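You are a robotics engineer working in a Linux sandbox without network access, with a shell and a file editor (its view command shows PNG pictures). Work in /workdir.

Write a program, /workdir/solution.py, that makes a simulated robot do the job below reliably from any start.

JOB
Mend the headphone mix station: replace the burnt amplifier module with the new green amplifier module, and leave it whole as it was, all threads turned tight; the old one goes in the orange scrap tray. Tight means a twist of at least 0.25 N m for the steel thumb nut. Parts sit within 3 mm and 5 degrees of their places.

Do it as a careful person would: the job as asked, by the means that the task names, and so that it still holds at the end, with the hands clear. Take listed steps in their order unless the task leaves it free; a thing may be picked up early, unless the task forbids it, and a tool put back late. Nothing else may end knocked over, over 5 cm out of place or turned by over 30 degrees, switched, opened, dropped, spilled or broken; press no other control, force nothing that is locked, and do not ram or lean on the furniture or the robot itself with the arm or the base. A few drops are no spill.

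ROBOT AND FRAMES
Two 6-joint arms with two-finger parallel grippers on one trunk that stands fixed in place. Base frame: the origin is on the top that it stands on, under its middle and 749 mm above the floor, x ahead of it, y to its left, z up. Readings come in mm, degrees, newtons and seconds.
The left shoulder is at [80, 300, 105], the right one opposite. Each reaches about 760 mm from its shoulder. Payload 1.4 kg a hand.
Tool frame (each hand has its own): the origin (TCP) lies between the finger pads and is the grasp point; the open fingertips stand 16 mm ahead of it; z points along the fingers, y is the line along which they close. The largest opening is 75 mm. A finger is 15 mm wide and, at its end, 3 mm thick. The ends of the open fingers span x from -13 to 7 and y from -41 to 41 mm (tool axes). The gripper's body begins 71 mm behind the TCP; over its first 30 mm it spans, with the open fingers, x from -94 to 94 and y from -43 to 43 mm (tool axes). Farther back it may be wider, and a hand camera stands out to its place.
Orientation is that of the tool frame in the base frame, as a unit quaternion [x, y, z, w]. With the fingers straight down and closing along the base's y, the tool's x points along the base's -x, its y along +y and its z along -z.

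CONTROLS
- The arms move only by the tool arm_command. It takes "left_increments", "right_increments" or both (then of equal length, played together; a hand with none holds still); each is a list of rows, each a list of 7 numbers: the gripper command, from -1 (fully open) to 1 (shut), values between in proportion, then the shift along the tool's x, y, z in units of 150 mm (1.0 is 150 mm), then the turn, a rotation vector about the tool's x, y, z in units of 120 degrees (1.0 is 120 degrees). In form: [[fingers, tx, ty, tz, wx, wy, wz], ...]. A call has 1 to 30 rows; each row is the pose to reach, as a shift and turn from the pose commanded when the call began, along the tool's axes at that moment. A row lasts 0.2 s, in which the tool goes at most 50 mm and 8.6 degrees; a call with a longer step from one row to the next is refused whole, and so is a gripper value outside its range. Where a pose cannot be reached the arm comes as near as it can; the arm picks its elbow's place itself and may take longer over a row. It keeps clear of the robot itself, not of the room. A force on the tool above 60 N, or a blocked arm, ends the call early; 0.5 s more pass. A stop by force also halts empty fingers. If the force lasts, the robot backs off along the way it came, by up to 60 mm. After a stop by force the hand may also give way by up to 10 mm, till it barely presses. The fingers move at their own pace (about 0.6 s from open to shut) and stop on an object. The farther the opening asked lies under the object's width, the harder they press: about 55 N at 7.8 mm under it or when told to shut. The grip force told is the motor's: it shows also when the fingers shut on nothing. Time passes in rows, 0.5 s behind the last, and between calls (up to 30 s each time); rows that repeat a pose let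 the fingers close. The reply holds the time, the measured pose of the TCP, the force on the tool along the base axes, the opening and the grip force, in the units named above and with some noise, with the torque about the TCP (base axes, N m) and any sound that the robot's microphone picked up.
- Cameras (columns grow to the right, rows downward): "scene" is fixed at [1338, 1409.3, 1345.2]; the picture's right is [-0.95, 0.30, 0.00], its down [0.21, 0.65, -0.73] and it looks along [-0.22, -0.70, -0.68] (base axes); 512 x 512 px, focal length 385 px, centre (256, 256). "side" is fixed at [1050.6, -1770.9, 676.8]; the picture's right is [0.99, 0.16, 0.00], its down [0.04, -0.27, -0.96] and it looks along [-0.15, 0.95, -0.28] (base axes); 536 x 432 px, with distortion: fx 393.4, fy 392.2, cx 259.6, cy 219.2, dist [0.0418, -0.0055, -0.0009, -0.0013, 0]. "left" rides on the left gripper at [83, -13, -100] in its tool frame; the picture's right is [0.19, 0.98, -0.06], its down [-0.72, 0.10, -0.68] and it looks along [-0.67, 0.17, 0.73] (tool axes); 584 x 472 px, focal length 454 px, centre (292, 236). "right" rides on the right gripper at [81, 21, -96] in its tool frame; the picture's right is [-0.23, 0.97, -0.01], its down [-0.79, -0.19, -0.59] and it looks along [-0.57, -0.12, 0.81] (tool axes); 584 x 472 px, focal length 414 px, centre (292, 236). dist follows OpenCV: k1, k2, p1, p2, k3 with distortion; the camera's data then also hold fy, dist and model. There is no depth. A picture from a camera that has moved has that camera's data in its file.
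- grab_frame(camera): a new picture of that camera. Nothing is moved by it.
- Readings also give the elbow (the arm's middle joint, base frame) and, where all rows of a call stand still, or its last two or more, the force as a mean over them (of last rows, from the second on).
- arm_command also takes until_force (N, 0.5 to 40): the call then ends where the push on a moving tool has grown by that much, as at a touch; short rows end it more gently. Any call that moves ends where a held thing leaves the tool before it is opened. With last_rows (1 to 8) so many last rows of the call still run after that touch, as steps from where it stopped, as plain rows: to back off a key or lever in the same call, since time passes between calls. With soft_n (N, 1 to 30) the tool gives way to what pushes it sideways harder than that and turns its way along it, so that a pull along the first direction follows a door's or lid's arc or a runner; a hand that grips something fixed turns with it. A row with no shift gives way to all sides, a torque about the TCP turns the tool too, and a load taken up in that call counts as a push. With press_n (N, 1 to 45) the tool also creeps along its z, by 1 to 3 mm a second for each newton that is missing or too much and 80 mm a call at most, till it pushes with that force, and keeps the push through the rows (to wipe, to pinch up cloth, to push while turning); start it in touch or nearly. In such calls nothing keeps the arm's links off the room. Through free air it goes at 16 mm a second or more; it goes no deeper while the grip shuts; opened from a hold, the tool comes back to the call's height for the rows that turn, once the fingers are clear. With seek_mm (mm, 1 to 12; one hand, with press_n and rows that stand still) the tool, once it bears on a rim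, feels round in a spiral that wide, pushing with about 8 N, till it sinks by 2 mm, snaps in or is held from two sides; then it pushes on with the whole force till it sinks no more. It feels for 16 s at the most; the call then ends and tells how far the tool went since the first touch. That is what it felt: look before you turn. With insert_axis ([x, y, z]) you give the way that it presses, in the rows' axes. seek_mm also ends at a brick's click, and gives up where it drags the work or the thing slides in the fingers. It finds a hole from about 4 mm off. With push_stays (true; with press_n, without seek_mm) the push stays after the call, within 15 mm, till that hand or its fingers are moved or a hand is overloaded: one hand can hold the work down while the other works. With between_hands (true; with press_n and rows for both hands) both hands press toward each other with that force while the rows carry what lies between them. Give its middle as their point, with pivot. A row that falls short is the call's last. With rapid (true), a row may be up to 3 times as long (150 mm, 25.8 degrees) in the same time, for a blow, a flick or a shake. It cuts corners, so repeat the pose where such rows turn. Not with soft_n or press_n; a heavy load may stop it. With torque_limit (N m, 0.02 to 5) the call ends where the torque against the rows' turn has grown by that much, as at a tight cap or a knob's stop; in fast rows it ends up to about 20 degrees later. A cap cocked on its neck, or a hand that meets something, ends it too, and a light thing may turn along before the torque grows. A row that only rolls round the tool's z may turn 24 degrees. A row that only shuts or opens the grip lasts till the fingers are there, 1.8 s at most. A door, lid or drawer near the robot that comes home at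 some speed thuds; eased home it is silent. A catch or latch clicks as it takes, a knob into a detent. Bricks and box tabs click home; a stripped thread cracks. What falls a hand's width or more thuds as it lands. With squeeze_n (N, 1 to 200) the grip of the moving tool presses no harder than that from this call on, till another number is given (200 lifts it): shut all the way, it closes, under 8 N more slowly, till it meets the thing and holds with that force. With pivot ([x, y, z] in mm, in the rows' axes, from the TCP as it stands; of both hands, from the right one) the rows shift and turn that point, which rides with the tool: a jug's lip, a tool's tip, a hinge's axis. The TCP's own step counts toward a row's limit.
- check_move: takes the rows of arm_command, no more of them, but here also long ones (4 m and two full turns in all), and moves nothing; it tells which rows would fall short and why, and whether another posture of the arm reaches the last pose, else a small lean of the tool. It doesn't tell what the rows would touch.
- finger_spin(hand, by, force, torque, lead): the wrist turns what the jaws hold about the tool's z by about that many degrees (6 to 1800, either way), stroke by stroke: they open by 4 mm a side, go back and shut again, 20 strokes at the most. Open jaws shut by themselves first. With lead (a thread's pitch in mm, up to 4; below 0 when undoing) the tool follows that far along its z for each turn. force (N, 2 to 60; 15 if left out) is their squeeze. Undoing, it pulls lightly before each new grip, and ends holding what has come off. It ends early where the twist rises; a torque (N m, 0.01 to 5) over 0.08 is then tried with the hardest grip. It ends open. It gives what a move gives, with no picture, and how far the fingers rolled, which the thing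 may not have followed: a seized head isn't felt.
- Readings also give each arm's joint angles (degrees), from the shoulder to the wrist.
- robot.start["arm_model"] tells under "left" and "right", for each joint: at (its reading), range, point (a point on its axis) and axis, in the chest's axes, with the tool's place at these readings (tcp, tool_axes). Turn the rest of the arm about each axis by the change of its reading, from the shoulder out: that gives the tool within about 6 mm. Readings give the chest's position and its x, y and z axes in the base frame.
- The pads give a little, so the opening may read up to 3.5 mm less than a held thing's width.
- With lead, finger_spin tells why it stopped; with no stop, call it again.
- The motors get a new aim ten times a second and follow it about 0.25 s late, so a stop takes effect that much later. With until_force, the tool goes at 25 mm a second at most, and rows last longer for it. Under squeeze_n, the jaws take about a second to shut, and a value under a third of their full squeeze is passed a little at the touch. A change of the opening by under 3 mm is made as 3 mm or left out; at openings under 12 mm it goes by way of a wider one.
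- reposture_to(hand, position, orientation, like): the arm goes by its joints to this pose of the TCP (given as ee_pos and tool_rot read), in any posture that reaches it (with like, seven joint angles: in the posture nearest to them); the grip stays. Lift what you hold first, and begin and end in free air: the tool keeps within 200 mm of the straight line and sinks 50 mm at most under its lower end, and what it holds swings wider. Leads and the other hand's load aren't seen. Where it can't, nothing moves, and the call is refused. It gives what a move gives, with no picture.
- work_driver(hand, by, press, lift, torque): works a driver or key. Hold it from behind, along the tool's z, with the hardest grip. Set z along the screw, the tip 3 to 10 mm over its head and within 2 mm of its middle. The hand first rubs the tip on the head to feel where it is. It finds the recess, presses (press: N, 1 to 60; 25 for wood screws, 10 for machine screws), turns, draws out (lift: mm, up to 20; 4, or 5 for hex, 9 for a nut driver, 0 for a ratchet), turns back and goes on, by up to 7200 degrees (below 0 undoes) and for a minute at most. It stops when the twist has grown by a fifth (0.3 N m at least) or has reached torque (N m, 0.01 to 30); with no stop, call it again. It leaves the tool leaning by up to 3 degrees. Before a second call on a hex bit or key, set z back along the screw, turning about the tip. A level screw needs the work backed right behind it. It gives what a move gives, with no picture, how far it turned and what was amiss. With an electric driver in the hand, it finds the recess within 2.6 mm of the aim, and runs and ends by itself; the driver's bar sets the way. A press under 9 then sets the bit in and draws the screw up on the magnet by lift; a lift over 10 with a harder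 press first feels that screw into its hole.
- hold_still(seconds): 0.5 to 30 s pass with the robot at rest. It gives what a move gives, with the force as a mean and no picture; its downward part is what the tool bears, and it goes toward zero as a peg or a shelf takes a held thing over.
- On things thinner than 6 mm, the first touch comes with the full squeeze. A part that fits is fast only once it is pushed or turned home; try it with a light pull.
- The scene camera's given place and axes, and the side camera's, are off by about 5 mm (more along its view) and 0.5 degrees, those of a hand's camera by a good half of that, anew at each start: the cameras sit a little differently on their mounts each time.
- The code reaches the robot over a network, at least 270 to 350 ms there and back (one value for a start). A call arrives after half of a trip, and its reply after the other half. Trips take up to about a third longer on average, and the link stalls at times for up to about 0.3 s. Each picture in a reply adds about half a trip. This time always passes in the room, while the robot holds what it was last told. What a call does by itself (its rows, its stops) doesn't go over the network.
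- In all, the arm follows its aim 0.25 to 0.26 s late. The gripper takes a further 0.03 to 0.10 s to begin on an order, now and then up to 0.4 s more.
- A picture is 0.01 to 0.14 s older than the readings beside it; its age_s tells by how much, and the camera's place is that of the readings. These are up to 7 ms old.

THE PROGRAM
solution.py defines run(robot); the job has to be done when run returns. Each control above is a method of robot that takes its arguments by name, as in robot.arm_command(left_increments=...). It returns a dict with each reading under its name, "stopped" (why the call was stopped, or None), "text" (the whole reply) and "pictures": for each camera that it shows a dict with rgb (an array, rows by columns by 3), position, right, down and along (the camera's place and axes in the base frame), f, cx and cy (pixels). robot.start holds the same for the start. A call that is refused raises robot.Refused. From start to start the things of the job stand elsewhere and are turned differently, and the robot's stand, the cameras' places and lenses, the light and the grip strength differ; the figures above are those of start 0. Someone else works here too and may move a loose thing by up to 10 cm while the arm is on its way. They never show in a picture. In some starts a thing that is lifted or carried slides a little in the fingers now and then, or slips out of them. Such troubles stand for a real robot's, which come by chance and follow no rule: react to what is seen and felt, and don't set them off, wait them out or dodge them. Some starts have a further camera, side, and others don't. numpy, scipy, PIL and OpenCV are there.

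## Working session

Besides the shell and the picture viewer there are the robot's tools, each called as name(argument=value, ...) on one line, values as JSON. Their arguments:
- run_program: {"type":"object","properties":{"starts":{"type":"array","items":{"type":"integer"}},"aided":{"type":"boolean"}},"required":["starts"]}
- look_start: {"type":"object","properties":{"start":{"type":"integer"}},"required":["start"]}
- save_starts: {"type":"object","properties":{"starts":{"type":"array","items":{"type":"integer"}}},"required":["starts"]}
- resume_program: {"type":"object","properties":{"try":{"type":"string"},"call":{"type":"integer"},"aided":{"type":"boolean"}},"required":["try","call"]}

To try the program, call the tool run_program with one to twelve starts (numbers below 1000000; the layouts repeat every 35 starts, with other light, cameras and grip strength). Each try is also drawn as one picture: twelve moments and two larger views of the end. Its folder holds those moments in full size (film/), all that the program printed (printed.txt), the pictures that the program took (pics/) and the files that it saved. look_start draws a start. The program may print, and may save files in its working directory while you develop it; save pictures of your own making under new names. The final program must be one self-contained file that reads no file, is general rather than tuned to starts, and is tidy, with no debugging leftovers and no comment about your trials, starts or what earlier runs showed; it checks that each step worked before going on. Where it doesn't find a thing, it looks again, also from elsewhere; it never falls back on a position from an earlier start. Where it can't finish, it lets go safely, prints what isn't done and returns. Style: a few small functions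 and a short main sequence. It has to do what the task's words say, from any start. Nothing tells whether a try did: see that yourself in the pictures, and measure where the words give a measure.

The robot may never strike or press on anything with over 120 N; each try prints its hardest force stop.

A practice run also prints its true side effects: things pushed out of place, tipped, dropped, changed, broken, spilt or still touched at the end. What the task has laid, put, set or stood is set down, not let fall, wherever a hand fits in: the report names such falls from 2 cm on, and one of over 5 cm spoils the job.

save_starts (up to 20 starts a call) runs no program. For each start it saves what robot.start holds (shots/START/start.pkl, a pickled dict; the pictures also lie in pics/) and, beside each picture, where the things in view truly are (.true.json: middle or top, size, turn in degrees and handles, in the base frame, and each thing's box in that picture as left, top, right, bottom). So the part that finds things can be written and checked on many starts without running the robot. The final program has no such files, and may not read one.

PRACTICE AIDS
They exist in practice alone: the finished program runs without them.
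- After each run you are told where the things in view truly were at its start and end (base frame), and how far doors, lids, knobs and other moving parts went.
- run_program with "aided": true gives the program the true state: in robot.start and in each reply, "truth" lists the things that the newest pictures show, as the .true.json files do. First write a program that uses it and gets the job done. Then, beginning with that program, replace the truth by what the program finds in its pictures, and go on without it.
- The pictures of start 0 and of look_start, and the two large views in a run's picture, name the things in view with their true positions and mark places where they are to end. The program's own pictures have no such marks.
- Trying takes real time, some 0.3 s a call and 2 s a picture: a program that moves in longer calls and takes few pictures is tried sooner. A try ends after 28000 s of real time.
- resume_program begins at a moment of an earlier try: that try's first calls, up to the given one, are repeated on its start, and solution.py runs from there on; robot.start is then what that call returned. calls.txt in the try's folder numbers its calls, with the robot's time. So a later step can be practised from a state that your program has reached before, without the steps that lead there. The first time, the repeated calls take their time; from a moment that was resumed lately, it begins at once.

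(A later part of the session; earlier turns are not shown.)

```bash
cd /workdir && cat src/f_bench.py src/h_planning.py
```

```text
# ------------------------------------------------------------------ the bench

REST = {"left": np.array([15, -30, 110, 70, 0, 0.]), "right": np.array([-15, -30, 110, 70, 0, 0.])}
TRUNK = [((-50, -50, -30), (50, 50, 110)), ((-72, -16, 0), (12, 16, 800))]
CLUTTER = 75  # how high things may stand wherever the table is not known to be clear


def boxes_at(T, solids):
    return [(T @ shift(*np.add(low, high) / 2), np.subtract(high, low) / 2) for low, high in solids]


class Bench:
    """What is known of the table and the things on it, and the arms' ways among them."""

    def __init__(self, robot):
        self.calibration = Calibration()
        self.arms = left, right = [Arm(robot, side, self.calibration) for side in SHOULDER]
        left.other, right.other = right, left
        self.knobs = [Knob(name + " knob", colour, shift(x, y, 1)) for (name, colour), (x, y, _) in zip(KNOB_COLOURS.items(), SHAFTS)]
        self.nuts = [Nut(name + " thumb nut", (45, 45, 50), shift(*at)) for name, at in zip(("left", "right"), STUDS)]
        self.old, self.new = Module("burnt module", (50, 35, 18), True), Module("new module", (30, 130, 55), False)
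        self.case, self.plate, self.tray = Case(), Plate(), Tray("scrap tray", (205, 105, 40), seated=False)
        self.plate.fittings = self.knobs + self.nuts
        self.small = [self.old, self.new, *self.plate.fittings]
        self.parts = [self.case, self.plate, self.tray, *self.small]
        self.explored, self.workplace = False, None  # whether the station has been found, and where it stood then
        self.top, self.bare = np.zeros((2, *CHART.shape[:2]), bool)  # where the table is, and where it is bare
        self.reserved = np.zeros_like(self.bare)  # kept free for the faceplate
        self.admitted, self.leeway = np.zeros_like(self.bare), np.zeros(self.bare.shape)  # see admit
        self.rear, self.front = -15, 470  # beyond these lines there may be boards that lean outward
        self.caution = 0  # grows with each failure of a step, and so widens margins and varies choices
        self.random = np.random.default_rng(0)

    @property
    def station(self):
        return self.calibration.station

    @property
    def table(self):
        return self.station[2, 3] - PLATE_TOP if self.explored else -5

    def hand_with(self, part):
        return next((arm for arm in self.arms if arm.part is part), None)

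    def where(self, part):
        if part.seated:
            return self.station @ part.home @ shift(z=part.rise)
        arm = self.hand_with(part)
        return arm.tool @ inv(arm.grasp) if arm else part.T

    def lose(self, part):
        """Notes that a part has come loose somewhere below where it was."""
        part.T, part.seated, part.astray = self.where(part), False, True
        part.T[2, 3] = self.table
        if arm := self.hand_with(part):
            arm.part = None

    def footprint(self, part, T=None):
        cells = (apply(self.where(part) if T is None else T, part.corners) - CHART[0, 0])[:, :2] / CELL
        return cv2.fillConvexPoly(np.zeros(self.bare.shape, np.uint8), cv2.convexHull(np.int32(cells.round())), 1) > 0

    def admit(self, part, radius):
        """Lets the hands come down around a part that has been found; leeway is the distance from where they may not."""
        corners = apply(self.where(part), part.corners)
        self.rear, self.front = min(self.rear, corners[:, 0].min() - 100), max(self.front, corners[:, 0].max() + 40)
        self.admitted |= norm((CHART - corners.mean(0))[..., :2]) < radius
        self.leeway = room_in(cv2.morphologyEx(np.uint8(self.admitted | self.bare), cv2.MORPH_CLOSE, np.ones((15, 15))))

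    def standing(self):
        """The parts that lie or sit at a known place, in the open."""
        inside = [self.case, self.old, self.new] * self.plate.seated
        return [part for part in self.parts * self.explored
                if not self.hand_with(part) and (part not in inside if part.seated else part.T is not None)]

    def boxes(self, skip=None):
        boxes = boxes_at(SAME, TRUNK)
        for foot in level([self.rear, self.front], 0, CLUTTER, [180, 0]):
            boxes += boxes_at(foot @ turn(1, 35), [((0, -900, 0), (200, 900, 370))])
        boxes += boxes_at(self.station, [((-110, -65, -43), (110, 65, -3))] + Case.PINS) * (self.explored and self.plate.seated)
        return boxes + [box for part in self.standing() if part is not skip for box in boxes_at(self.where(part), part.solids)]

    def gap(self, arm, q, width=None, skip=None, floor=None, other=None):
        """The arm's clearance from the things, and from the other arm in this posture; for one posture or many."""
        centres, radii = spheres(arm, q, width)
        gaps = [gap_to_itself(centres, radii)]
        centres, radii = centres[..., :-3, :], radii[:-3]
        below = np.minimum(np.hypot(on_chart(self.leeway, centres), np.maximum(centres[..., 2] - CLUTTER, 0)),
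                           centres[..., 2] - (self.table if floor is None else floor))
        gaps += [gap_to_boxes(centres, radii, self.boxes(skip)), (below - radii).min(-1)]
        if other is not None:
            gaps += [gap_to_spheres(centres, radii, *spheres(arm.other, other)) - 4, self.guard(arm, q, width, other)]
        return np.nan_to_num(np.min(gaps, 0), nan=-99)

    def guard(self, arm, q, width, other):
        """The arm's clearance from the rest of the robot, as the robot's own guard sees it."""
        (centres, radii), others = (sparse(*spheres(*args, true=False)) for args in ((arm, q, width), (arm.other, other)))
        trunk = gap_to_boxes(centres, radii, boxes_at(SAME, TRUNK))
        return np.min([gap_to_itself(centres, radii) + 6, trunk, gap_to_spheres(centres, radii, *others)], 0) - self.caution

    def route(self, arm, goal, margin):
        """Waypoints of a clear way to a posture, or None: a low arch, or else what two random trees find as they grow together."""
        ends, gap = np.array([arm.q, goal]), functools.partial(self.gap, arm, other=arm.other.q)
        end_gaps, least_slack = gap(ends), min(arm.slack(ends).min() - .1, 1)

        def advance(a, b):
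            q = np.linspace(a, b, int(np.abs(b - a).max() / 1.5) + 2)
            wanted = np.minimum((end_gaps - 1.5 + .35 * np.abs(q[:, None] - ends).max(-1)).min(-1), margin)
            for k in range(0, len(q), 16):
                bad = (gap(q[k:k + 16]) < wanted[k:k + 16]) | (arm.slack(q[k:k + 16]) < least_slack)
                if bad.any():
                    return q[max(k + bad.argmax() - 3, 0)]
            return b

        def grow(tree, aim):
            branch = tree[norm((np.array([path[-1] for path in tree]) - aim) * (1, 1, 1, .6, .5, .3)).argmin()]
            tree.append(branch + [advance(branch[-1], aim)])
            return tree[-1]

        for path in arm.arches(goal) if arm.part else ():
            if np.isfinite(path).all() and all(np.array_equal(advance(a, b), b) for a, b in itertools.pairwise(path)):
                return path[1:]
        trees = [[[end]] for end in ends]
        for k in range(200):
            aim = trees[k % 2][-1 if k % 3 else self.random.integers(len(trees[k % 2]))][-1]
            if k:
                aims = aim + self.random.normal((0, -2, 0, 0, 0, 0), 4 + k % 5 * min(k, 4), (24, 6))
                aim = aims[np.argmax(np.minimum(gap(aims), 90) - 99 * (arm.slack(aims) < 2))]
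            first = grow(trees[k % 2], aim)
            second = grow(trees[1 - k % 2], first[-1])
            if np.array_equal(first[-1], second[-1]):
                path = (first + second[-2::-1])[::1 - k % 2 * 2]
                for _ in range(30 * (k > 0)):
                    i, pull = self.random.integers(1, len(path) - 1), self.random.choice([.3, .6, 1])
                    q = path[i] + pull * ((path[i - 1] + path[i + 1]) / 2 - path[i])
                    if all(np.array_equal(advance(path[j], q), q) for j in (i - 1, i + 1)):
                        path[i:i + 1] = [] if pull == 1 and len(path) > 3 else [q]
                return path[1:]

    def travel(self, arm, goal):
        for margin in (25, 35, 25, 14) * int(self.gap(arm, goal, other=arm.other.q) > -1):
            if arm.adrift:
                arm.anchor()
            with contextlib.suppress(OutOfReach):
                if waypoints := self.route(arm, goal, margin):
                    return arm.follow(waypoints)
            if self.guard(arm, arm.q, None, arm.other.q) < 20 or arm.slack(arm.command) < 0:
                self.back_away(arm)
        raise OutOfReach(f"the {arm.side} arm finds no clear way")

    def back_away(self, arm):
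        """Takes a short step that widens the arm's clearance."""
        steps = self.random.normal(0, 1.5, (200, 6))
        merit = sum(self.gap(arm, arm.q + share * steps, other=arm.other.q) for share in (.3, .6, 1))
        with contextlib.suppress(OutOfReach):
            arm.send([arm.q + arm.sag(arm.q) + steps[np.argmax(merit + 20 * np.minimum(arm.slack(arm.q + steps), 1))]])

    def rest(self, arm):
        if np.abs(arm.q - REST[arm.side]).max() > 5:
            self.travel(arm, REST[arm.side])

    def go(self, arm, T):
        """Brings the tool to a pose, with the other arm out of the way."""
        self.rest(arm.other)
        self.travel(arm, arm.joints(T))

    def ease(self, arm, part, T, grasp, lenience=0, rise=None):
        """How comfortably the arm grasps the part at T and rises from there, for many poses or grasps; -99 if not at all."""
        low, high = (arm.joints(shift(z=z) @ T @ grasp).reshape(-1, 6) for z in (0, rise or part.hover))
        room = np.minimum(arm.slack(low), arm.slack(high)) - 3 + lenience
        ok = np.flatnonzero(room > 0)
        floor = apply(T.reshape(-1, 4, 4)[0], part.corners)[:, 2].min()
        gap, guard = np.full((2, len(low)), -99.)
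        gap[ok] = np.minimum(*(self.gap(arm, q[ok], part.opening, part, floor) for q in (low, high))) + lenience
        guard[ok] = np.minimum(*(self.guard(arm, q[ok], part.opening, REST[arm.other.side]) for q in (low, high))) + lenience - 6
        return np.where((gap > 0) & (guard > 8), np.minimum(room, 12) + np.minimum(gap, 4) + np.minimum(guard, 30) / 3, -99)


# ------------------------------------------------------------------ planning

WEIGHT, HOLD, PULL, PRESS = 13, 26, 28, 52  # of the station, the push that holds it down, the hardest pull and push
TIGHT = .5  # N m, with a margin for the wrist's friction
FINGERTIPS = (0, 0, TIP)
DIRECT = 200  # the merit of a grasp that need not be changed on the way
PLACES = np.random.default_rng(0).uniform((0, -660, 0), (520, 660, 360), (9000, 3)).T


def goals(bench, part):
    """The poses in which a loose part may end."""
    if part is bench.old:
        return bench.tray.T @ level(0, 0, Tray.floor, range(0, 360, 30))
    return bench.station @ part.home @ turn(2, range(0, 360, 30) if part in bench.nuts else [0])


def fitness(bench, arm, part, grasps, lenience=0):
    """How well the arm brings the part to its goal with each of these grasps; 0 if not at all."""
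    fit = np.clip(1 - tilt_of(grasps @ DOWN) / (part.lean + lenience), 0, 1)
    if fit.any():
        fit[fit > 0] *= np.mean([bench.ease(arm, part, T, grasps[fit > 0], lenience).clip(0) for T in goals(bench, part)], 0)
    return fit


def pick_merits(bench, arm, part, T, fit):
    """Merits of the grasps on a part at T: over DIRECT for those that serve at its goal, 0 for those out of reach."""
    grasps = part.grasps()
    ease = bench.ease(arm, part, T, grasps).clip(0) * np.clip(1 - ((T @ grasps)[:, 2, 1] / .45) ** 2, 0, 1)
    return (ease > 0) * (ease + np.where(fit > 0, DIRECT + 4 * np.minimum(ease, fit), 150 - tilt_of(grasps @ DOWN)))


def spots(bench, arm, part, grasp, lie):
    """Poses on the bare table in which the arm can set the part down, the best first."""
    taken = np.any([bench.footprint(other) for other in bench.standing() + [bench.case] if other is not part], 0)
    room = room_in(bench.bare & ~taken & ~(bench.reserved & (part is not bench.plate)))
    poses = level(*PLACES[:2], bench.table - apply(lie, part.corners)[:, 2].min(), PLACES[2]) @ lie
    points = grid(*[np.linspace(low, high, int((high - low) / 25) + 2) for low, high in zip(*part.solids[0])][:2], [0], [1])
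    clear = on_chart(room, np.swapaxes(poses @ points, 1, 2)[..., :3]).min(1)
    inland = on_chart(room_in(bench.top | (CHART[..., 0] < 150)), poses[:, :3, 3])
    way = np.abs(arm.joints(poses @ grasp) - arm.joints(bench.where(part) @ grasp)) @ (.08, .05, .05, .05, .05, .03)
    merit = np.minimum(clear, 40) / 4 + np.minimum(inland, 160) / 12 - np.nan_to_num(way, nan=99)
    ease = np.zeros(len(poses))
    if (clear > 22).any():
        ease[clear > 22] = bench.ease(arm, part, poses[clear > 22], grasp, 2 * (arm.part is part))
    return poses[ease > 0][np.argsort(-(merit + ease)[ease > 0])]


def plan_spot(bench, arm, part, grasp):
    """Where to set a part down, upright or else on its side, so that it is best taken up again; and the merit of that."""
    fits, best = {hand: fitness(bench, hand, part, part.grasps()) for hand in bench.arms}, (None, 0)
    for tilt in (0, 90, -90, 108, -108) if len(part.lies) > 1 else [0]:
        poses = spots(bench, arm, part, grasp, exp6(np.r_[ANY, tilt * grasp[:3, 1]]))
        for T in (poses[k * k] for k in range(30) if k * k < len(poses)):
            merit = max(pick_merits(bench, hand, part, T, fits[hand]).max() for hand in bench.arms)
            if merit > DIRECT + 3.5 * max(fit.max() for fit in fits.values()):
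                return T, merit
            best = max(best, (T, merit), key=lambda option: option[1])
    return best


def plan_pick(bench, part):
    """The arm and grasp that bring a loose part to its goal, or else to a better spot on the way."""
    grasps = part.grasps()
    options = [(merit + bench.random.normal(0, 2 * bench.caution), merit, arm, grasp) for arm in bench.arms for merit, grasp
               in zip(pick_merits(bench, arm, part, part.T, fitness(bench, arm, part, grasps)), grasps) if merit]
    for _, merit, arm, grasp in sorted(options, key=lambda option: -option[0])[:12]:
        if merit > DIRECT or plan_spot(bench, arm, part, grasp)[1] > merit:
            return arm, grasp
    part.astray = True
    raise Trouble(f"no hand can take the {part.name}")


def plan_lift(bench):
    """The arm and grasp that lift the faceplate, and where they lay it down."""
    plate, grasps = bench.plate, bench.plate.grasps()
    options = [(fit, arm, grasp) for arm in bench.arms for fit, grasp in zip(fitness(bench, arm, plate, grasps), grasps) if fit]
    for _, arm, grasp in sorted(options, key=lambda option: -option[0]):
        T, merit = plan_spot(bench, arm, plate, grasp)
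        if merit > DIRECT:
            return arm, grasp, T
    raise Trouble("there is no room for the faceplate")


def plan_turning(bench, nut, arms, pitches):
    """The arm and pitch that turn a nut farthest in one stroke, the ends of that stroke, and the yaws at which it can come down."""
    options, yaws = [], np.arange(0, 720, 5)
    for arm, pitch, lenience in itertools.product(arms, pitches, (0, 2)):
        turning, rising = (bench.ease(arm, nut, bench.station @ nut.home, nut.grasp(yaws, pitch), lenience, rise)
                           for rise in (14, nut.hover))
        for k in range(72):
            span = np.arange(k, k + np.argmin(np.r_[turning[k:k + 43] > 0, 0]))
            if len(span) > 6 and rising[span].max() > 0:
                merit = len(span) * (1 - abs(pitch) / 40) / (1 + lenience / 2) + turning[span].min() / 10
                merit += bench.random.normal(0, bench.caution)
                entries = yaws[span[rising[span] > 0]]
                options.append((merit, arm, pitch, *yaws[span[[0, -1]]], bench.random.permutation(entries) if bench.caution else entries))
    if not options:
        raise Trouble(f"no hand can turn the {nut.name}")
    return max(options, key=lambda option: option[0])[1:]


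def fingertips_on(x, y, z, swing, lean, roll):
    """Poses in which the shut fingers stand on these points."""
    poses = level(x, y, z, swing) @ turn(1, -lean) @ level(0, 0, TIP, roll) @ DOWN
    poses[:, 2, 3] += 6.5 * np.abs(poses[:, 2, 0])
    return poses


def merit_of(wants):
    """1 where all wants are amply met.  Each want is a measure, the least of it that will do, and how much of it is ample."""
    lack = sum(np.clip((ample - value) / (ample - least), 0, None) ** 2 for value, least, ample in wants)
    return np.nan_to_num(1 - lack, nan=-1e9)


def plan_press(bench, part):
    """The arm whose fingertips press on the top of a mounted part, and their pose on the station."""
    options, (swing, lean) = [], grid(range(0, 360, 10), range(-32, 33, 4))
    holds = part.home @ fingertips_on(0, 0, part.rise + part.corners[:, 2].max(), swing, lean, 90)
    for arm in bench.arms:
        touch, over = (arm.joints(shift(z=rise) @ bench.station @ holds) for rise in (0, 32))
        postures = np.array([touch, over, touch + (bend := arm.bend(PRESS, touch, FINGERTIPS))])
        merit = merit_of([(arm.slack(postures).min(0), 1, 7), (-np.abs(bend).max(1), -40, -10), (-np.abs(lean), -32, 0),
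                          (bench.gap(arm, touch, 0, part), 0, 3),
                          (bench.guard(arm, postures, 0, REST[arm.other.side]).min(0), 10, 32)])
        merit += bench.random.normal(0, bench.caution / 50, len(holds))
        options.append((merit.max(), arm, holds[merit.argmax()]))
    return max(options, key=lambda option: option[0])[1:]


def rate_holds(bench, arm, part, plans):
    """Merits, grasps and holding poses for plans: the grasp's stroke, yaw and pitch, then place and angles of the other hand."""
    (span, yaw, pitch, x, y, swing, lean, roll), holder = plans.T, arm.other
    if part in bench.nuts:
        pitch, pull, spins = pitch / 2, 0, np.linspace(0, span, 3)
        wants = [(np.hypot(x - part.home[0, 3], y - part.home[1, 3]), 20, 130), (-np.abs(span - 65), -42, -3), (-np.abs(pitch), -24, 0)]
    else:
        bearable = [(WEIGHT * edge + HOLD * (edge - s * at)) / (edge - s * part.home[k, 3])
                    for k, (edge, at) in enumerate(((105, x), (60, y))) for s in (-1, 1)]
        pull, spins, wants = PULL, [0], [(np.min(bearable, 0), 12, 24), (-np.abs(pitch), -110, 0)]
    grasps = part.grasp(yaw - wrap(yaw, part.yaws[1]), pitch)
    holds = fingertips_on(x, y, BOARD * (not bench.plate.seated), swing, lean, roll)
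    working = [arm.joints(bench.where(part) @ level(0, 0, rise, spin) @ grasps) for spin in spins for rise in (0, part.hover)]
    holding = [holder.joints(shift(z=rise) @ bench.station @ holds) for rise in (6, 32)]
    bend = holder.bend(HOLD, holding[0], FINGERTIPS)
    working, holding = np.array(working + [working[0] + arm.bend(-pull, working[0], ANY, True)]), np.array(holding + [holding[0] + bend])
    real, commanded = ([sparse(*spheres(arm, working, part.width, true)), sparse(*spheres(holder, holding, 0, true))]
                       for true in (True, False))
    apart = [gap_to_spheres(a[i], a_radii, b[j], b_radii) - guard for ((a, a_radii), (b, b_radii)), guard, j in (
        (real, 0, 0), (real, 0, 1), (commanded, 2 + bench.caution, 0), (commanded, 6 + bench.caution, 2)) for i in range(len(a) - (j < 2))]
    apart += [np.minimum(gap_to_itself(*balls) + 2, gap_to_boxes(*balls, boxes_at(SAME, TRUNK)) + 24).min(0) - bench.caution
              for balls in commanded]
    clear = np.min([bench.gap(holder, holding[0], 0), 100 - np.abs(x), 55 - np.abs(y)], 0)
    wants += [(np.min(apart, 0), 10, 32), (clear, 0, 5), (-np.abs(bend).max(1), -36, -15),
              (np.minimum(arm.slack(working).min(0), holder.slack(holding).min(0)), 1, 8),
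              (bench.gap(arm, working[:-1:2], part.opening, part).min(0), -1, 3)]
    return merit_of(wants), grasps, holds


def plan_hold(bench, part):
    """The arm and grasp that pull or twist a part, where the other hand holds the station down, and the twist's stroke."""
    options, spread = [], np.array([70, 180, 30, 100, 55, 180, 45, 180])
    for arm in sorted(bench.arms, key=lambda arm: norm(SHOULDER[arm.side] - bench.where(part)[:3, 3])):
        plans = bench.random.uniform(-spread, spread, (1500, 8))
        for step in np.geomspace(.3, .02, 14):
            best = plans[np.argsort(-rate_holds(bench, arm, part, plans)[0])[:40]]
            plans = np.vstack([best, bench.random.normal(np.tile(best, (9, 1)), step * spread)])
        options.append([arm] + [value[0] for value in rate_holds(bench, arm, part, plans[:1])] + [plans[0, 0]])
        if options[-1][1] > .96:
            break
    arm, merit, *plan = max(options, key=lambda option: option[1])
    if merit < -.5:
        raise Trouble(f"there is no room for both hands at the {part.name}")
    return arm, *plan
```

```bash
cd /workdir && cat src/g_seeing.py; cat dev_solution.py devrun.py; cat x2.py
```

```text
# ------------------------------------------------------------------ finding things

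WITHIN_REACH = np.array([(x, y, 0) for x in range(-80, 520, 40) for y in range(-660, 661, 40)
                         if (x > 100 or abs(y) > 420) and np.hypot(x - 60, abs(y) - 300) < (540 if abs(y) < 420 else 390)])
STATION_HEIGHTS = PLATE_TOP + np.arange(-40, 41, 20)  # as an arm sees them before it is calibrated


def best_slide(view, part, guesses, reach):
    return max((view.slide(part.edges, T, reach) for T in guesses), key=lambda found: found[0])[1]


def viewpoint(bench, arm, points, wanted, distance, others, visited=()):
    """A new posture, clear of the other arm's, from which the camera shows much that is wanted, and how well it shows each point."""
    q = bench.random.uniform((-130, -45, 35, 0, -55, -110), (130, 60, 160, 82, 55, 110), (30000, 6))
    tools = bench.calibration.tool(arm.side, q)
    cameras = tools @ arm.mount
    ok = (cameras[:, 2, 2] < -.62) & (cameras[:, 2, 3] < 1.25 * distance) & (arm.slack(q) > 4)
    ok &= tools[:, 2, 3] > 55 + np.where(on_chart(bench.leeway, tools[:, :3, 3]) > 55, bench.table, CLUTTER)
    ok = np.flatnonzero(ok & (gap_to_boxes(tools[:, None, :3, 3], 55, bench.boxes()) > 0))[:3000]
    q, cameras = q[ok], cameras[ok]
    rays = np.float32(points) - np.float32(cameras[:, None, :3, 3])
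    view = arm.view(arm.robot.start["pictures"][arm.side])
    room = cv2.distanceTransform(np.pad(1 - view.covered[1:-1, 1:-1], 1), cv2.DIST_L2, 3)
    in_view = np.clip(sample(room, view.pixel(rays @ np.float32(cameras[:, :3, :3]))) / 30 - .5, 0, 1)
    shown = in_view * (rays[..., 2] < -.6 * norm(rays)) * np.minimum(distance / norm(rays), 1) ** 4
    merit = shown @ wanted / (1 + np.abs(q - arm.q).max(1) / 400)
    for camera in visited:
        merit *= np.clip(norm((cameras - camera)[:, :3, 3]) / 80, .3, 1)
    for batch in np.array_split(np.argsort(-merit), 50):
        for k in batch[np.min([bench.gap(arm, q[batch], other=other) for other in others], 0) > 35]:
            return merit[k], arm, q[k], shown[k]
    return 0, arm, arm.q, 0


def look_around(bench, points, count, distance, arms=(), wanted=1.0):
    """Takes pictures, each from where it shows most of the points that are still unseen."""
    wanted, visited = wanted * np.ones(len(points)), []
    for _ in range(count):
        options = [viewpoint(bench, arm, points, wanted, distance, [REST[arm.other.side]], visited) for arm in arms or bench.arms]
        _, arm, q, shown = max(options, key=lambda option: option[0])
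        wanted *= 1 - .85 * shown
        with contextlib.suppress(OutOfReach):
            bench.rest(arm.other)
            bench.travel(arm, q)
        visited.append(bench.calibration.tool(arm.side, q) @ arm.mount)
        yield arm, arm.look()


def on_seat(bench, part, T):
    off = apply(inv(bench.station @ part.home), T[:3, 3])
    return norm(off[:2]) < 5 and abs(off[2]) < part.entry + 3 and tilt_of(T) < 12


def can_rest(bench, part, T):
    """Whether a small part can lie like that: on something, and not within anything."""
    middle = apply(T, part.patch[0])
    on_case = np.all(np.abs(apply(inv(bench.station), middle)[:2]) < (110, 65))
    free = gap_to_boxes(middle[None], 5, bench.boxes(part)) > 0 or on_seat(bench, part, T)
    return free and -3 < middle[2] - bench.table < 38 + PLATE_TOP * on_case


def refit(bench, view, part, T, spins=(0,)):
    """Fits a loose part near T, trying it spun about its own axis; a small part has to show its colour, too."""
    sigma = [10, 10, 10, part.slant, part.slant, 10] if tilt_of(T) < 10 else [10] * 6
    match = view.fit(part.edges, T, sigma, (8, 5, 4, 3, 3))
    match = best_of([match] + [view.fit(part.edges, match.T @ turn(2, spin), sigma, (4, 3, 3)) for spin in spins])
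    middle, radius = part.patch
    painted = view.share_painted(apply(match.T, middle + grid(*[(-.45, 0, .45)] * 3).T * radius), part.colour)
    return match if part not in bench.small or painted > .4 and can_rest(bench, part, match.T) else Match(T)


def detect(bench, view, part, heights, region=True):
    """The best match for a part that lies at one of these heights over the table, in a region of the chart."""
    (middle, radius), matches = part.patch, []
    for height in heights:
        for place in view.patches(part.colour, radius, bench.table + height + middle[2], 1 + 3 // len(heights), region):
            reach = .8 * radius * view.f / norm(place - view.camera[:3, 3]) + 6
            for lie in part.lies:
                guesses = level(*place, np.arange(0, 360, 10)) @ lie @ inv(shift(*middle))
                matches.append(refit(bench, view, part, best_slide(view, part, guesses, reach)))
    matches.sort(key=lambda match: match.worth)
    return best_of(refit(bench, view, part, match.T, part.spins) for match in matches[-5:])


def track(bench, view, part, T):
    """The best match for a part that lies much as at T."""
    guesses = [shift(*k * (view.camera - T)[:3, 3]) @ T for k in (0, -.08, .08)]
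    return best_of(refit(bench, view, part, view.slide(part.edges, guess, 45)[1], part.spins) for guess in guesses)


def sweep(view, part, T):
    """The likeliest pose of the faceplate or the case, if it was shoved and turned from T."""
    return best_slide(view, part, level(*T[:3, 3], 0) @ level(*grid(*[range(-105, 106, 35)] * 2, [0], range(0, 360, 5))), 39)


def detect_near(bench, view, part, T):
    """The best match for a part that lies near T, on whichever face."""
    if part is bench.plate:
        return track(bench, view, part, sweep(view, part, T))
    middle = apply(T, part.patch[0])
    return detect(bench, view, part, [middle[2] - part.patch[0][2] - bench.table], norm((CHART - middle)[..., :2]) < 30)


def as_expected(view, match, T):
    """Whether a match, though perhaps faint, shows a part just where it should be."""
    return match.share > .45 and match.count > 20 and norm(np.subtract(*view.project([match.T[:3, 3], T[:3, 3]]))) < 15


def locate(bench, view, part):
    """Refines the pose of a loose part; tells whether it is still about where it was."""
    match = track(bench, view, part, part.T)
    if match.share < .8 or tilt_of(match.T) > 30:
        fresh = detect_near(bench, view, part, part.T)
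        match = fresh if fresh.worth > max(match.worth + .6, 1.3) else match
    if seen := match.worth > 1.3 or as_expected(view, match, part.T):
        part.T = match.T
    return seen


def agree(bench, part, a, b):
    """Whether two matches are good, and show the same."""
    near = norm(apply(a.T, part.patch[0]) - apply(b.T, part.patch[0])) < 6 + .4 * part.patch[1] and tilt_of(inv(a.T) @ b.T) < 20
    return near and min(a.worth, b.worth) > 1.1 and a.share + b.share > 1.5 - .025 * bench.caution


def confirm(bench, part, T):
    """Tells whether two close looks from different sides show a loose part near T, and notes how it lies."""
    views, guesses = [], []
    for _, view in look_around(bench, apply(T, part.corners), 4, 190):
        views.append(view)
        guesses += [match.T for match in (track(bench, view, part, T), detect_near(bench, view, part, T)) if match.worth > 1.1]
        pairs = [pair for guess in guesses for pair in itertools.combinations([track(bench, view, part, guess) for view in views], 2)
                 if agree(bench, part, *pair)]
        if pairs:
            part.T, part.astray = best_of(max(pairs, key=lambda pair: pair[0].worth + pair[1].worth)).T, False
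            bench.admit(part, 90 + 1.3 * part.patch[1])
        if pairs or len(guesses) < 2 * len(views) - 3:
            break
    return bool(pairs)


def search(bench, part, around, views=()):
    """Searches these pictures for a loose part, and then new ones, first around a place and then farther off."""
    points = WITHIN_REACH + (0, 0, bench.table)
    further = look_around(bench, points, 16, 330, wanted=.01 + np.exp(-norm((points - around[:3, 3])[:, :2]) / 70))
    levels = [(4, room_in(~bench.top) < 80), (PLATE_TOP + BOARD * (not bench.plate.seated), bench.footprint(bench.case))]
    matches, wrong = [], []
    for count, batch in enumerate(itertools.chain([views], ([view] for _, view in further))):
        matches += [detect(bench, view, part, [height], region) for view in batch for height, region in levels]
        match = best_of(match for match in matches if match.worth > max(2.5 - .2 * count, 1.2)
                        and all(norm((match.T - other.T)[:3, 3]) > 25 or match.worth > other.worth + .3 for other in wrong))
        if match.T is not None:
            if confirm(bench, part, match.T):
                return
            wrong.append(match)
    raise Trouble(f"the {part.name} is nowhere to be seen")


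def find(bench, part):
    """Looks at a loose part from near by, and searches if it is not where it was."""
    if not confirm(bench, part, part.T):
        search(bench, part, part.T)
    if part in bench.small and on_seat(bench, part, part.T):
        part.seated, part.rise = True, max((part.T - bench.station @ part.home)[2, 3] - 1, 0)
        raise Trouble(f"the {part.name} is on its seat")


def sight(bench, arm, view, anywhere=False):
    """Finds the station in a picture, which refines its pose and the arm's calibration; gives the match or None."""
    top = bench.plate if bench.plate.seated else bench.case
    for effort in range(2 + anywhere):
        T = sweep(view, top, bench.station) if effort > 1 else bench.station
        errors = level(0, 0, *grid((-15, 0, 15), (-5, 0, 5))) if effort else [SAME]
        T = best_slide(view, top, view.camera @ errors @ inv(view.camera) @ T, 120 if effort else 21)
        match = view.fit(top.edges, T, [10, 10, 10, 5, 5, 5], (12, 8, 6, 4, 3, 3))
        if match.share > .4 + .15 * effort and match.count > 60 * effort if effort else match.worth > 1.1:
            bench.calibration.update(arm.side, arm.q, match)
            return match


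def check_hand(arm, view, fresh=False):
    """Sees how the held part sits in the fingers, and assumes no more slip than the picture calls for."""
    if not arm.holds:
        raise Trouble(f"the {arm.part.name} is not in the fingers")
    expected, (depths, angles) = arm.tool @ inv(arm.grasp), grid((-6, 0, 6, 12), range(-16, 17, 8))
    slid = best_slide(view, arm.part, arm.tool @ shift(z=depths) @ turn(1, angles) @ inv(arm.grasp), 30)
    options = [(expected, [.01] * 6), (expected, [1.5, 1, .8, 1.5, 1.5, 3]), (slid, [9, 3, 9, 6, 12, 18])][fresh:]
    matches = [view.fit(arm.part.edges, T, sigma, (6, 4, 3, 3), expected, arm.grasp) for T, sigma in options]
    match = next(match for match in matches if match.share >= max(other.share for other in matches) - .07)
    if match.worth > 1:
        arm.grasp = inv(match.T) @ arm.tool
    view.cover(apply(arm.tool @ inv(arm.grasp), arm.part.corners))
    return match


def seat_error(view, part, seat):
    """How high over its seat a part is seen and how far turned, and the weights of these two; None if it is not seen."""
    match = best_of(view.fit(part.edges, T, [.4, .4, 9, .3, .3, 20], (5, 4, 3, 3), seat)
                    for T in seat @ level(0, 0, *grid(np.arange(0, part.entry, 2), (-10, 0, 10))))
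    if match.worth > 1 or as_expected(view, match, seat):
        marks = view.fit(part.marks, match.T, [1, 1, .01, .01, .01, 10], (4, 3, 3))
        return [(match.T - seat)[2, 3], yaw_of(inv(seat) @ marks.T)], [1 / match.covariance[2, 2], 1 / marks.covariance[5, 5]]


def sits_right(bench, arm, part, high, turned_by=180):
    """Tells whether a mounted part is within these limits of its place; in doubt it looks from several sides."""
    sightings = []
    for _, view in itertools.chain([(arm, arm.look())], look_around(bench, apply(bench.where(part), part.corners), 3, 190, [arm])):
        if (station := sight(bench, arm, view)) and (error := seat_error(view, part, station.T @ part.home)):
            sightings.append(error)
            errors, weights = zip(*sightings)
            rise, spin = np.average(errors, 0, weights)
            if rise < high and abs(spin) < turned_by:
                return True
    if not sightings:
        bench.lose(part)
        raise Trouble(f"the {part.name} is not in its place")
    return False


def find_station(bench):
    """Looks from several sides until the station is seen."""
    points = WITHIN_REACH + (0, 0, bench.table + PLATE_TOP)
    wanted = np.exp(-norm(points - bench.station[:3, 3]) / 50)
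    if not any(sight(bench, arm, view, anywhere=True) for arm, view in look_around(bench, points, 8, 300, wanted=wanted)):
        raise Trouble("the station is nowhere to be seen")
    bench.admit(bench.case, 190)


def chart_table(bench, arm, views):
    """Notes where the pictures of one camera show the bare, green table."""
    colours, seen = map(np.array, zip(*[view.chart(bench.table) for view in views]))
    hues = colours[..., 1:]
    near = seen & (norm(CHART - bench.station[:3, 3]) < 320)
    arm.table_hue = np.median(hues[near & (hues[..., 0] < np.median(hues[near][:, 0]))], 0)
    bare = np.uint8(seen & (CHART[..., 0] < bench.front) & (norm((hues - arm.table_hue) * (1, .6)) < .13))
    bench.bare |= np.any([cv2.morphologyEx(mask, cv2.MORPH_OPEN, np.ones((5, 5))) for mask in bare], 0)
    bench.top = cv2.morphologyEx(np.uint8(bench.bare), cv2.MORPH_CLOSE, np.ones((91, 91)), borderValue=0) + bench.bare > 0


def survey(bench):
    """Finds the station, calibrates both arms on it, and finds the tray, the new module and the bare table."""
    shots, match = {arm: [(arm.q, arm.look())] for arm in bench.arms}, Match(None)
    for count, (arm, view) in enumerate(look_around(bench, WITHIN_REACH, 24, 480)):
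        shots[arm].append((arm.q, view))
        if match.worth < 4:
            match = best_of([match, detect(bench, view, bench.plate, STATION_HEIGHTS)])
        if count > 9 and match.worth > 1 and all(hand.find_camera([view for _, view in shots[hand]]) for hand in bench.arms):
            break
    else:
        raise Trouble("the cameras do not find the station or the fingers")
    bench.calibration.restart_station(match.T)
    for distance, wanted in ((330, 1), (200, 3)):
        for arm in bench.arms:
            views = look_around(bench, apply(bench.station, grid(range(-90, 91, 30), (-40, 0, 40), [0]).T), wanted + 4, distance, [arm])
            good = list(itertools.islice(((arm.q, view) for _, view in views if sight(bench, arm, view, anywhere=True)), wanted))
            if len(good) < wanted:
                raise Trouble(f"the {arm.side} camera does not find the station")
            shots[arm].append(good[0])
        bench.explored = True
        bench.admit(bench.case, 190)
    for arm in bench.arms:
        for q, view in shots[arm]:
            view.camera = bench.calibration.tool(arm.side, q) @ arm.mount
        chart_table(bench, arm, [view for _, view in shots[arm]])
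    views = [view for arm in bench.arms for _, view in shots[arm]]
    search(bench, bench.tray, bench.station, views)
    search(bench, bench.new, bench.tray.T, views)


import sys;sys.path.insert(0,'/workdir')
from devrun import *
def run(robot):go(robot)
"runs the job's steps with logging and a checkpoint before each"
from devlib import *
import tracer
def go(robot,ck=None,first=0,last=99,tries=True,only=None):
    b=bload(ck,robot) if ck else Bench(Rec(robot))
    if ck:
        for a in b.arms:a.note(robot.start);a.robot.start=dict(robot.start,pictures=b.pics)
    else:b.pics={k:robot.start['pictures'][k] for k in SHOULDER}
    tracer.install(b)
    for k,(text,step,*args) in enumerate(sol.steps(b)):
        if first<=k<=last and (only is None or k in only):
            log(f'== {k} {text}');bsave(f'ck{k:02d}.pkl',b)
            try:sol.attempt(b,step,*args) if tries else step(b,*args)
            except Trouble as e:print('FAILED',k,text,e);bsave('ckfail.pkl',b);return b
    bsave("ckend.pkl",b)
    if last==99 and only is None and first<99:
        for a in b.arms:b.rest(a)
    return b
from devlib import *
import glob,json
class Fake:
    def __init__(s,n): s.start=pickle.load(open(f'/workdir/shots/{n}/start.pkl','rb'))
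def pic(f):
    d=json.load(open(f[:-3]+'json'));d['rgb']=cv2.imread(f)[...,::-1].copy();return d
def files(run,side):return [f for f in sorted(glob.glob(f'runs/{run}/pics/*.png'),key=lambda f:int(f.split('/')[-1].split('_')[0])) if side in f]
if __name__=='__main__':
  for n in sorted(map(int,os.listdir('shots'))):
    if n>34 and n not in(49,381):continue
    D={}
    for f in glob.glob(f'shots/{n}/pics/*true.json'):
        for t in json.load(open(f))['things']:
            if 'leaflet' in t['name'] or 'cloth' in t['name'] or 'shirt' in t['name']:D[t['name'][:5]]=(t['centre'],t.get('yaw'),t.get('tilt'),t.get('size')) if 'leaf' in t['name'] else t['centre'][:2]
    b=Bench(Fake(n));print(n,[a.q[:4].round().tolist() for a in b.arms],D)
  b=Bench(Fake(381))
  for a in b.arms:
    for f in files('068_start381',a.side):
        d=json.load(open(f[:-3]+'json'));q=inverse(a.side,camera_pose(d)@inv(a.given_mount));c,r=spheres(a,q,40)
        back=(c[:,0]+(c[:,2]-75)*np.tan(np.radians(30))-r/np.cos(np.radians(30)))[:-3]
        if back.min()<40:print(f[-13:],q.round(),back.min().round(),c[back.argmin()].round())
```

```bash
cd /workdir && cat src/i_handling.py
```

```text
# ------------------------------------------------------------------ picking up and setting down


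def watch(bench, arm, part, needed=True):
    """Looks at a part that the hand is coming to, which must still be near where it was."""
    before, view = bench.where(part), arm.look()
    if arm.part not in (None, part):
        check_hand(arm, view)
    seen = sight(bench, arm, view) if part.seated else locate(bench, view, part)
    if needed and not seen or norm(log6(inv(before) @ bench.where(part))) > 30:
        part.astray = not part.seated
        raise Trouble(f"the {part.name} is not where it was")


def closing(arm, part, last):
    """Openings through which the fingers close gently on a part."""
    return [w for w in part.width + np.array([4, .5, -3, -6.5]) if last + 3 <= w <= arm.opening - 3] + [last]


def take(bench, arm, part, grasp):
    """Brings the fingers around a part, correcting by sight on the way, and closes them."""
    arm.grip(part.opening)
    bench.go(arm, above(bench.where(part) @ grasp, part.hover))
    watch(bench, arm, part)
    arm.straight(above(bench.where(part) @ grasp, .7 * part.hover))
    arm.settle(above(bench.where(part) @ grasp, .7 * part.hover), 2.5)
    arm.straight(above(bench.where(part) @ grasp, 0 if part.seated else 4))
    watch(bench, arm, part, needed=not part.seated)
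    arm.settle(bench.where(part) @ grasp, 1.2)
    arm.grip(*closing(arm, part, 0))
    if not -3.5 < arm.width - part.width < (1.5 if part.seated else 4.5):
        if arm.width < 12 or not part.seated:
            bench.lose(part)
        arm.grip(part.opening)
        raise Trouble(f"the fingers missed the {part.name}")
    arm.part, arm.grasp = part, inv(bench.where(part)) @ arm.tool
    check_hand(arm, arm.look(), fresh=True)


def let_go(bench, arm):
    part = arm.part
    arm.relax()
    part.T, part.astray, arm.part = bench.where(part), False, None
    arm.grip(part.width + 3, part.opening)
    arm.rise(part.hover)


def clings(arm, part, view):
    """Whether a part that was let go still hangs on one of the open fingers."""
    poses = arm.tool @ shift(y=np.array([-.5, .5]) * (arm.width - part.width)) @ inv(arm.grasp)
    return view.fit(part.edges, best_slide(view, part, poses, 15), [1, 1, 1, 5, 5, 5], (6, 4, 3, 3)).worth > 1.3


def set_down(bench, arm, T):
    """Lowers the held part to a pose until something bears it, lets go or else wipes it off, and sees that it stays."""
    part = arm.part
    arm.settle(shift(z=.8 * part.hover) @ T @ arm.grasp, 4)
    for depth in range(6, 30, 5):
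        aim = shift(z=-depth - 1.5 * part.weight) @ T @ arm.grasp
        arm.straight(aim, free=False)
        if arm.tool[2, 3] > aim[2, 3] + 3:
            break
    let_go(bench, arm)
    for depth in (3, 8, 13):
        if not clings(arm, part, view := arm.look()):
            break
        arm.straight(shift(z=-depth) @ aim, free=False)
        arm.straight(shift(z=part.hover) @ T @ arm.grasp, free=False)
    if not locate(bench, view, part):
        part.astray = True
        find(bench, part)
    if norm((part.T - T)[:2, 3]) > 39:
        raise Trouble(f"the {part.name} has not stayed where it was set down")


def park(bench, arm):
    """Sets the held part down on a spot that is seen to be bare."""
    part = arm.part
    while (T := plan_spot(bench, arm, part, arm.grasp)[0]) is not None:
        bench.go(arm, shift(z=part.hover) @ T @ arm.grasp)
        check_hand(arm, view := arm.look())
        colours, seen = view.chart(bench.table)
        taken = seen & bench.footprint(part, T) & (norm((colours[..., 1:] - arm.table_hue) * (1, .6)) > .2)
        if taken.sum() < 12:
            return set_down(bench, arm, T)
        bench.bare &= ~taken
    raise Trouble(f"there is no room for the {part.name}")


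def pick_up(bench, part):
    """The arm that holds a loose part, after picking it up if need be."""
    if not bench.hand_with(part):
        if part.astray:
            find(bench, part)
        arm, grasp = plan_pick(bench, part)
        take(bench, arm, part, grasp)
        arm.rise(part.hover, free=False)
        check_hand(arm, arm.look())
    return bench.hand_with(part)


def fetch(bench, part):
    """The arm that holds a loose part so that it can bring it to its goal; it may be set down on the way."""
    for _ in range(4):
        arm = pick_up(bench, part)
        if fitness(bench, arm, part, arm.grasp[None], 3).any():
            return arm
        park(bench, arm)
    raise Trouble(f"no hand can bring the {part.name} to its place")


# ------------------------------------------------------------------ taking apart


@contextlib.contextmanager
def pressing(bench, arm, hold, newtons=HOLD):
    """Keeps the shut fingers pressed on a spot of the station; gives the posture in which they touched it."""
    arm.grip(0)
    bench.travel(arm, arm.joints(shift(z=32) @ bench.station @ hold))
    sight(bench, arm, arm.look())
    arm.settle(shift(z=28) @ bench.station @ hold, 2)
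    arm.straight(shift(z=-5) @ bench.station @ hold, free=False)
    touch = arm.q
    if norm((arm.tool - bench.station @ hold)[:3, 3]) > 7 or arm.push(newtons, touch, FINGERTIPS)["stopped"]:
        raise Trouble("the station cannot be held down")
    yield touch
    arm.push(0, touch, FINGERTIPS)
    arm.rise(32)


def pull_off(bench, part):
    """Pulls a knob or module off, harder and harder, while the other hand holds the station down."""
    arm, grasp, hold, _ = plan_hold(bench, part)
    take(bench, arm, part, grasp)
    with pressing(bench, arm.other, hold):
        seated, start = arm.q, arm.tool
        for newtons in range(7, PULL + 1, 3):
            reply = arm.push(-newtons, seated, recoil_upright=True)
            if not arm.holds or "pop" in reply["text"] or arm.tool[2, 3] - start[2, 3] > 8 + .6 * newtons:
                break
        else:
            raise Trouble(f"the {part.name} does not come off")
        part.seated, part.clicked = not arm.holds, False
        arm.straight(shift(z=part.hover) @ start, free=False)
    check_hand(arm, view := arm.look())
    sight(bench, arm, view)


def lift_plate(bench, plate):
    arm, grasp, _ = plan_lift(bench)
    take(bench, arm, plate, grasp)
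    seated, start = arm.q, arm.tool
    for newtons in (5, 9):
        arm.push(-newtons, seated, recoil_upright=True)
    plate.seated = False
    arm.straight(shift(z=plate.hover) @ start, 8, free=False)
    if arm.tool[2, 3] < start[2, 3] + plate.entry + 4:
        plate.seated = True
        raise Trouble("the faceplate does not come off")
    check_hand(arm, arm.look())


def stroke(bench, arm, nut, start, end, pace, openings, sink=0, **options):
    """Moves the fingers through the openings, then turns about the nut's axis, by pace degrees a row."""
    steps = np.r_[0, .5, np.ones(int(abs(end - start) / pace)), .5]
    yaws = start + (end - start) * np.cumsum(steps) / steps.sum()
    gripping = openings[-1] < nut.width
    rises = (yaws - start) / 360 * gripping
    aims = list(arm.aims(arm.joints(bench.where(nut) @ level(0, 0, rises - sink, yaws - yaw_of(arm.grasp @ DOWN)) @ arm.grasp)))
    still = arm.command if gripping else arm.q + arm.lag[:, 0]
    nut.rise = np.clip(nut.rise + rises[-1], 0, nut.entry)
    reply = arm.send([still] * len(openings) + aims, openings + openings[-1:] * len(aims), rapid=True, **options)
    if gripping and not arm.holds:
        bench.lose(nut)
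        raise Trouble(f"the {nut.name} has left the fingers")
    return reply


def swing_back(bench, arm, nut, start, end):
    """Opens the fingers, turns them back and centres them on the nut again."""
    arm.grasp = nut.grasp(end, pitch_of(arm.grasp @ DOWN))
    stroke(bench, arm, nut, start, end, 23, [arm.opening, nut.opening - 3])
    watch(bench, arm, nut, needed=False)
    arm.settle(bench.where(nut) @ arm.grasp, 1.5)


def comes_off(arm):
    """Tries a light pull on what the hand holds."""
    posture, height = arm.q, arm.tool[2, 3]
    arm.push(-4, posture, recoil_upright=True)
    if arm.tool[2, 3] > height + 2.5:
        arm.push(-7, posture, recoil_upright=True)
    if arm.tool[2, 3] > height + 6:
        return True
    arm.push(0, posture)


def loosen(bench, nut):
    """Breaks a nut loose while the other hand keeps the station from turning along."""
    arm, grasp, hold, span = plan_hold(bench, nut)
    take(bench, arm, nut, grasp)
    with pressing(bench, arm.other, hold):
        stroke(bench, arm, nut, low := yaw_of(grasp @ DOWN), low + span, 4, [0])
    let_go(bench, arm)


def unscrew(bench, nut):
    if nut.rise < .1:
        loosen(bench, nut)
    arm, pitch, low, high, entries = plan_turning(bench, nut, bench.arms, nut.pitches[:3])
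    take(bench, arm, nut, nut.grasp(yaw := entries[0], pitch))
    for _ in range(3600 // (high - low)):
        if nut.rise > 2 and comes_off(arm):
            nut.seated = False
            arm.grip(0)
            arm.rise(nut.hover - 8)
            return check_hand(arm, arm.look(), fresh=True)
        if yaw == high:
            swing_back(bench, arm, nut, high, yaw := low)
        stroke(bench, arm, nut, yaw, yaw := high, 14, closing(arm, nut, 19))
    raise Trouble(f"the {nut.name} does not come off")


def take_off(bench, part, detach):
    if part.seated:
        detach(bench, part)
    park(bench, pick_up(bench, part))


def scrap(bench, module):
    """Pulls the burnt module and stands it in the middle of the tray."""
    if bench.tray.astray:
        find(bench, bench.tray)
    if module.seated:
        pull_off(bench, module)
    arm = fetch(bench, module)
    for first in (True, False):
        T = max(goals(bench, module), key=lambda T: bench.ease(arm, module, T, arm.grasp, 3) - arm.miss(T @ arm.grasp) / 20)
        bench.go(arm, shift(z=module.hover) @ T @ arm.grasp)
        watch(bench, arm, bench.tray, needed=first and bench.caution < 2)
    set_down(bench, arm, T)


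# ------------------------------------------------------------------ putting together


def seat_in_view(bench, arm):
    """Where the seat of the held part lies, by the camera on the same hand."""
    check_hand(arm, view := arm.look())
    if not sight(bench, arm, view):
        raise Trouble("the station is not where it was")
    return bench.station @ arm.part.home


def plan_watching(bench, arm):
    """Where the arm waits with the faceplate, at best as it is, and from where the other arm sees the case meanwhile."""
    points, options = apply(bench.station, grid(range(-110, 111, 55), (-65, 0, 65), (0, 25)).T), []
    over = arm.joints(bench.station @ shift(z=[30, 50, 70]) @ arm.grasp)
    aside = over[1:] + 2 * REST[arm.side] * np.eye(6)[0]
    for waiting, liking in zip([arm.q, *aside], (1 / (1 + bench.caution), .5, .4)):
        merit, _, watching, _ = viewpoint(bench, arm.other, points, np.ones(len(points)), 260, np.linspace(waiting, over[0], 4))
        options.append((merit * liking * (bench.gap(arm, waiting) > 15), waiting, watching))
    return max(options, key=lambda option: option[0])[1:]


def post_watcher(bench, arm):
    """Puts the other camera where it sees the case, which the held faceplate will hide; gives what to use for seat_in_view."""
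    watcher, (waiting, watching) = arm.other, plan_watching(bench, arm)
    if waiting is not arm.q:
        bench.travel(arm, waiting)
    bench.travel(watcher, watching)
    watcher.relax()
    if not sight(bench, watcher, watcher.look()):
        raise Trouble("the station is not where it was")
    camera = watcher.tool @ watcher.mount

    def seat_from_aside(bench, arm):
        check_hand(arm, arm.look())
        view, held = watcher.look(), bench.where(arm.part)
        view.camera = camera
        match = view.fit(arm.part.edges, view.slide(arm.part.edges, held, 21)[1], [3, 3, .4, 1, 1, 1], prior=held)
        return held @ inv(match.T) @ bench.station if match.count > 60 else bench.station
    return seat_from_aside


def touch_down(bench, arm, misses, seat_seen=seat_in_view):
    """Lowers the held part onto its seat by sight, after misses a little to one side; gives the seat aimed at."""
    part = arm.part
    aside = part.play * np.sqrt(max(misses - 1, 0)) * np.array([np.cos(2.4 * misses), np.sin(2.4 * misses)])
    for k in range(16):
        seat = seat_seen(bench, arm) @ shift(*aside)
        if norm(apply(arm.grasp, PAD) - part.pinch) > 7.5:
            raise Trouble(f"the {part.name} has slid in the fingers")
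        touch = seat @ shift(z=part.entry)
        over = bench.calibration.tool(arm.side, arm.joints(touch @ arm.grasp) - arm.dip(6))
        if arm.miss(over) > 1.8:
            arm.straight(over, 8)
            arm.settle(over, 1.3)
        elif not arm.trim(touch, .15 + .15 * part.play + .02 * k):
            break
    arm.follow([arm.q + arm.dip((bench.where(part) - touch)[2, 3] + 5)], 3, free=False)
    return seat


def learn_from_miss(bench, arm):
    """A part that rests on the rim of its seat shows how far from the camera it truly is."""
    seat, held = seat_in_view(bench, arm), bench.where(arm.part)
    ray = apply(held, arm.part.pinch) - (arm.tool @ arm.mount)[:3, 3]
    error = arm.part.entry - (held - seat)[2, 3]
    if abs(error) < 2.5 and arm.part is bench.new:
        arm.grasp = inv(shift(*ray * error / ray[2]) @ held) @ arm.tool


def enter(bench, arm, pushes, seat_seen=seat_in_view):
    """Lowers the held part onto its seat and pushes, until it goes in; a part that is in but has not snapped is pushed again."""
    part = arm.part
    bench.travel(arm, arm.joints(bench.station @ part.home @ shift(z=part.hover) @ arm.grasp))
    for misses in range(8):
        seat = touch_down(bench, arm, misses, seat_seen)
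        home = arm.joints(shift(z=(seat - bench.where(part))[2, 3]) @ arm.tool)
        for newtons in pushes:
            part.clicked = "snap" in arm.push(newtons, home)["text"] + arm.push(0, home)["text"]
            height = (bench.where(part) - seat)[2, 3] if arm.holds else part.entry
            if part.clicked or height > max(4.5, .4 * part.entry):
                break
        if part.clicked or height < max(3.5, .3 * part.entry):
            part.seated, part.rise = True, 0
            return
        if seat_seen is seat_in_view:
            learn_from_miss(bench, arm)
        arm.straight(seat @ shift(z=part.entry + 14) @ arm.grasp, free=False)
    raise Trouble(f"the {part.name} does not go in")


def press_on_top(bench, part):
    """Presses on a mounted part with the fingertips, harder and harder, until it snaps in."""
    arm, hold = plan_press(bench, part)
    bench.rest(arm.other)
    with pressing(bench, arm, hold, 4) as touch:
        for newtons in np.linspace(HOLD, PRESS, 4):
            reply = arm.push(newtons, touch, FINGERTIPS)
            part.rise, part.clicked = 0, "snap" in reply["text"]
            if part.clicked or reply["stopped"]:
                break


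def push_home(bench, part):
    """Mounts a knob or module; if it does not snap in from the grip, the fingertips press on its top."""
    if not part.seated:
        arm = fetch(bench, part)
        bench.rest(arm.other)
        enter(bench, arm, (22, 34))
        let_go(bench, arm)
    if not part.clicked:
        press_on_top(bench, part)
    arm = min(bench.arms, key=lambda arm: norm((arm.tool - bench.where(part))[:3, 3]))
    if not sits_right(bench, arm, part, 2 + part.clicked, 3.5):
        pull_off(bench, part)
        raise Trouble(f"the {part.name} does not sit right")


def lay_plate(bench, plate):
    arm = fetch(bench, plate)
    enter(bench, arm, [1], post_watcher(bench, arm))
    let_go(bench, arm)
    plate.seated = False
    if not locate(bench, arm.look(), plate) or norm((plate.T - bench.station)[:3, 3]) > 10 or tilt_of(plate.T) > 1.5:
        park(bench, pick_up(bench, plate))
        raise Trouble("the faceplate does not sit right")
    plate.seated = True


def start_thread(bench, nut):
    """Sets a nut on its stud and turns it until the thread holds; gives the arm and the ends of its stroke."""
    arm = fetch(bench, nut)
    *_, low, high, entries = plan_turning(bench, nut, [arm], [pitch_of(arm.grasp @ DOWN)])
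    for misses in range(6):
        arm.grasp = turn(2, (start := max(entries[-3:])) - yaw_of(arm.grasp @ DOWN)) @ arm.grasp
        bench.go(arm, bench.station @ nut.home @ shift(z=nut.hover) @ arm.grasp)
        touch_down(bench, arm, misses)
        nut.seated, nut.rise = True, nut.entry
        stroke(bench, arm, nut, start, low, 10, [0], sink=5)
        if not comes_off(arm):
            return arm, low, high
        nut.seated = False
    raise Trouble(f"the {nut.name} does not catch the thread")


def tighten(bench, nut):
    """Turns a nut until it resists with a twist of TIGHT, while the other hand keeps the station from turning along."""
    arm, grasp, hold, span = plan_hold(bench, nut)
    low, high = yaw_of(grasp @ DOWN) + np.array([0, span])
    take(bench, arm, nut, turn(2, span) @ grasp)
    with pressing(bench, arm.other, hold):
        for _ in range(40):
            if "torque" in str(stroke(bench, arm, nut, high, low, 3, closing(arm, nut, 0), torque_limit=TIGHT)["stopped"]):
                break
            swing_back(bench, arm, nut, low, high)
        else:
            raise Trouble(f"the {nut.name} does not get tight")
    let_go(bench, arm)
    nut.rise = 0
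    if not sits_right(bench, arm, nut, 1.8):
        unscrew(bench, nut)
        raise Trouble(f"the {nut.name} jams")


def screw_on(bench, nut):
    """Runs a nut down in long strokes until just short of its seat, and turns it tight."""
    if not nut.seated:
        arm, low, high = start_thread(bench, nut)
        while nut.rise > .2:
            swing_back(bench, arm, nut, low, high)
            end = max(low, high - 360 * (nut.rise - .08))
            if stroke(bench, arm, nut, high, end, 14, closing(arm, nut, 20), torque_limit=.2)["stopped"]:
                break
        let_go(bench, arm)
    tighten(bench, nut)
```

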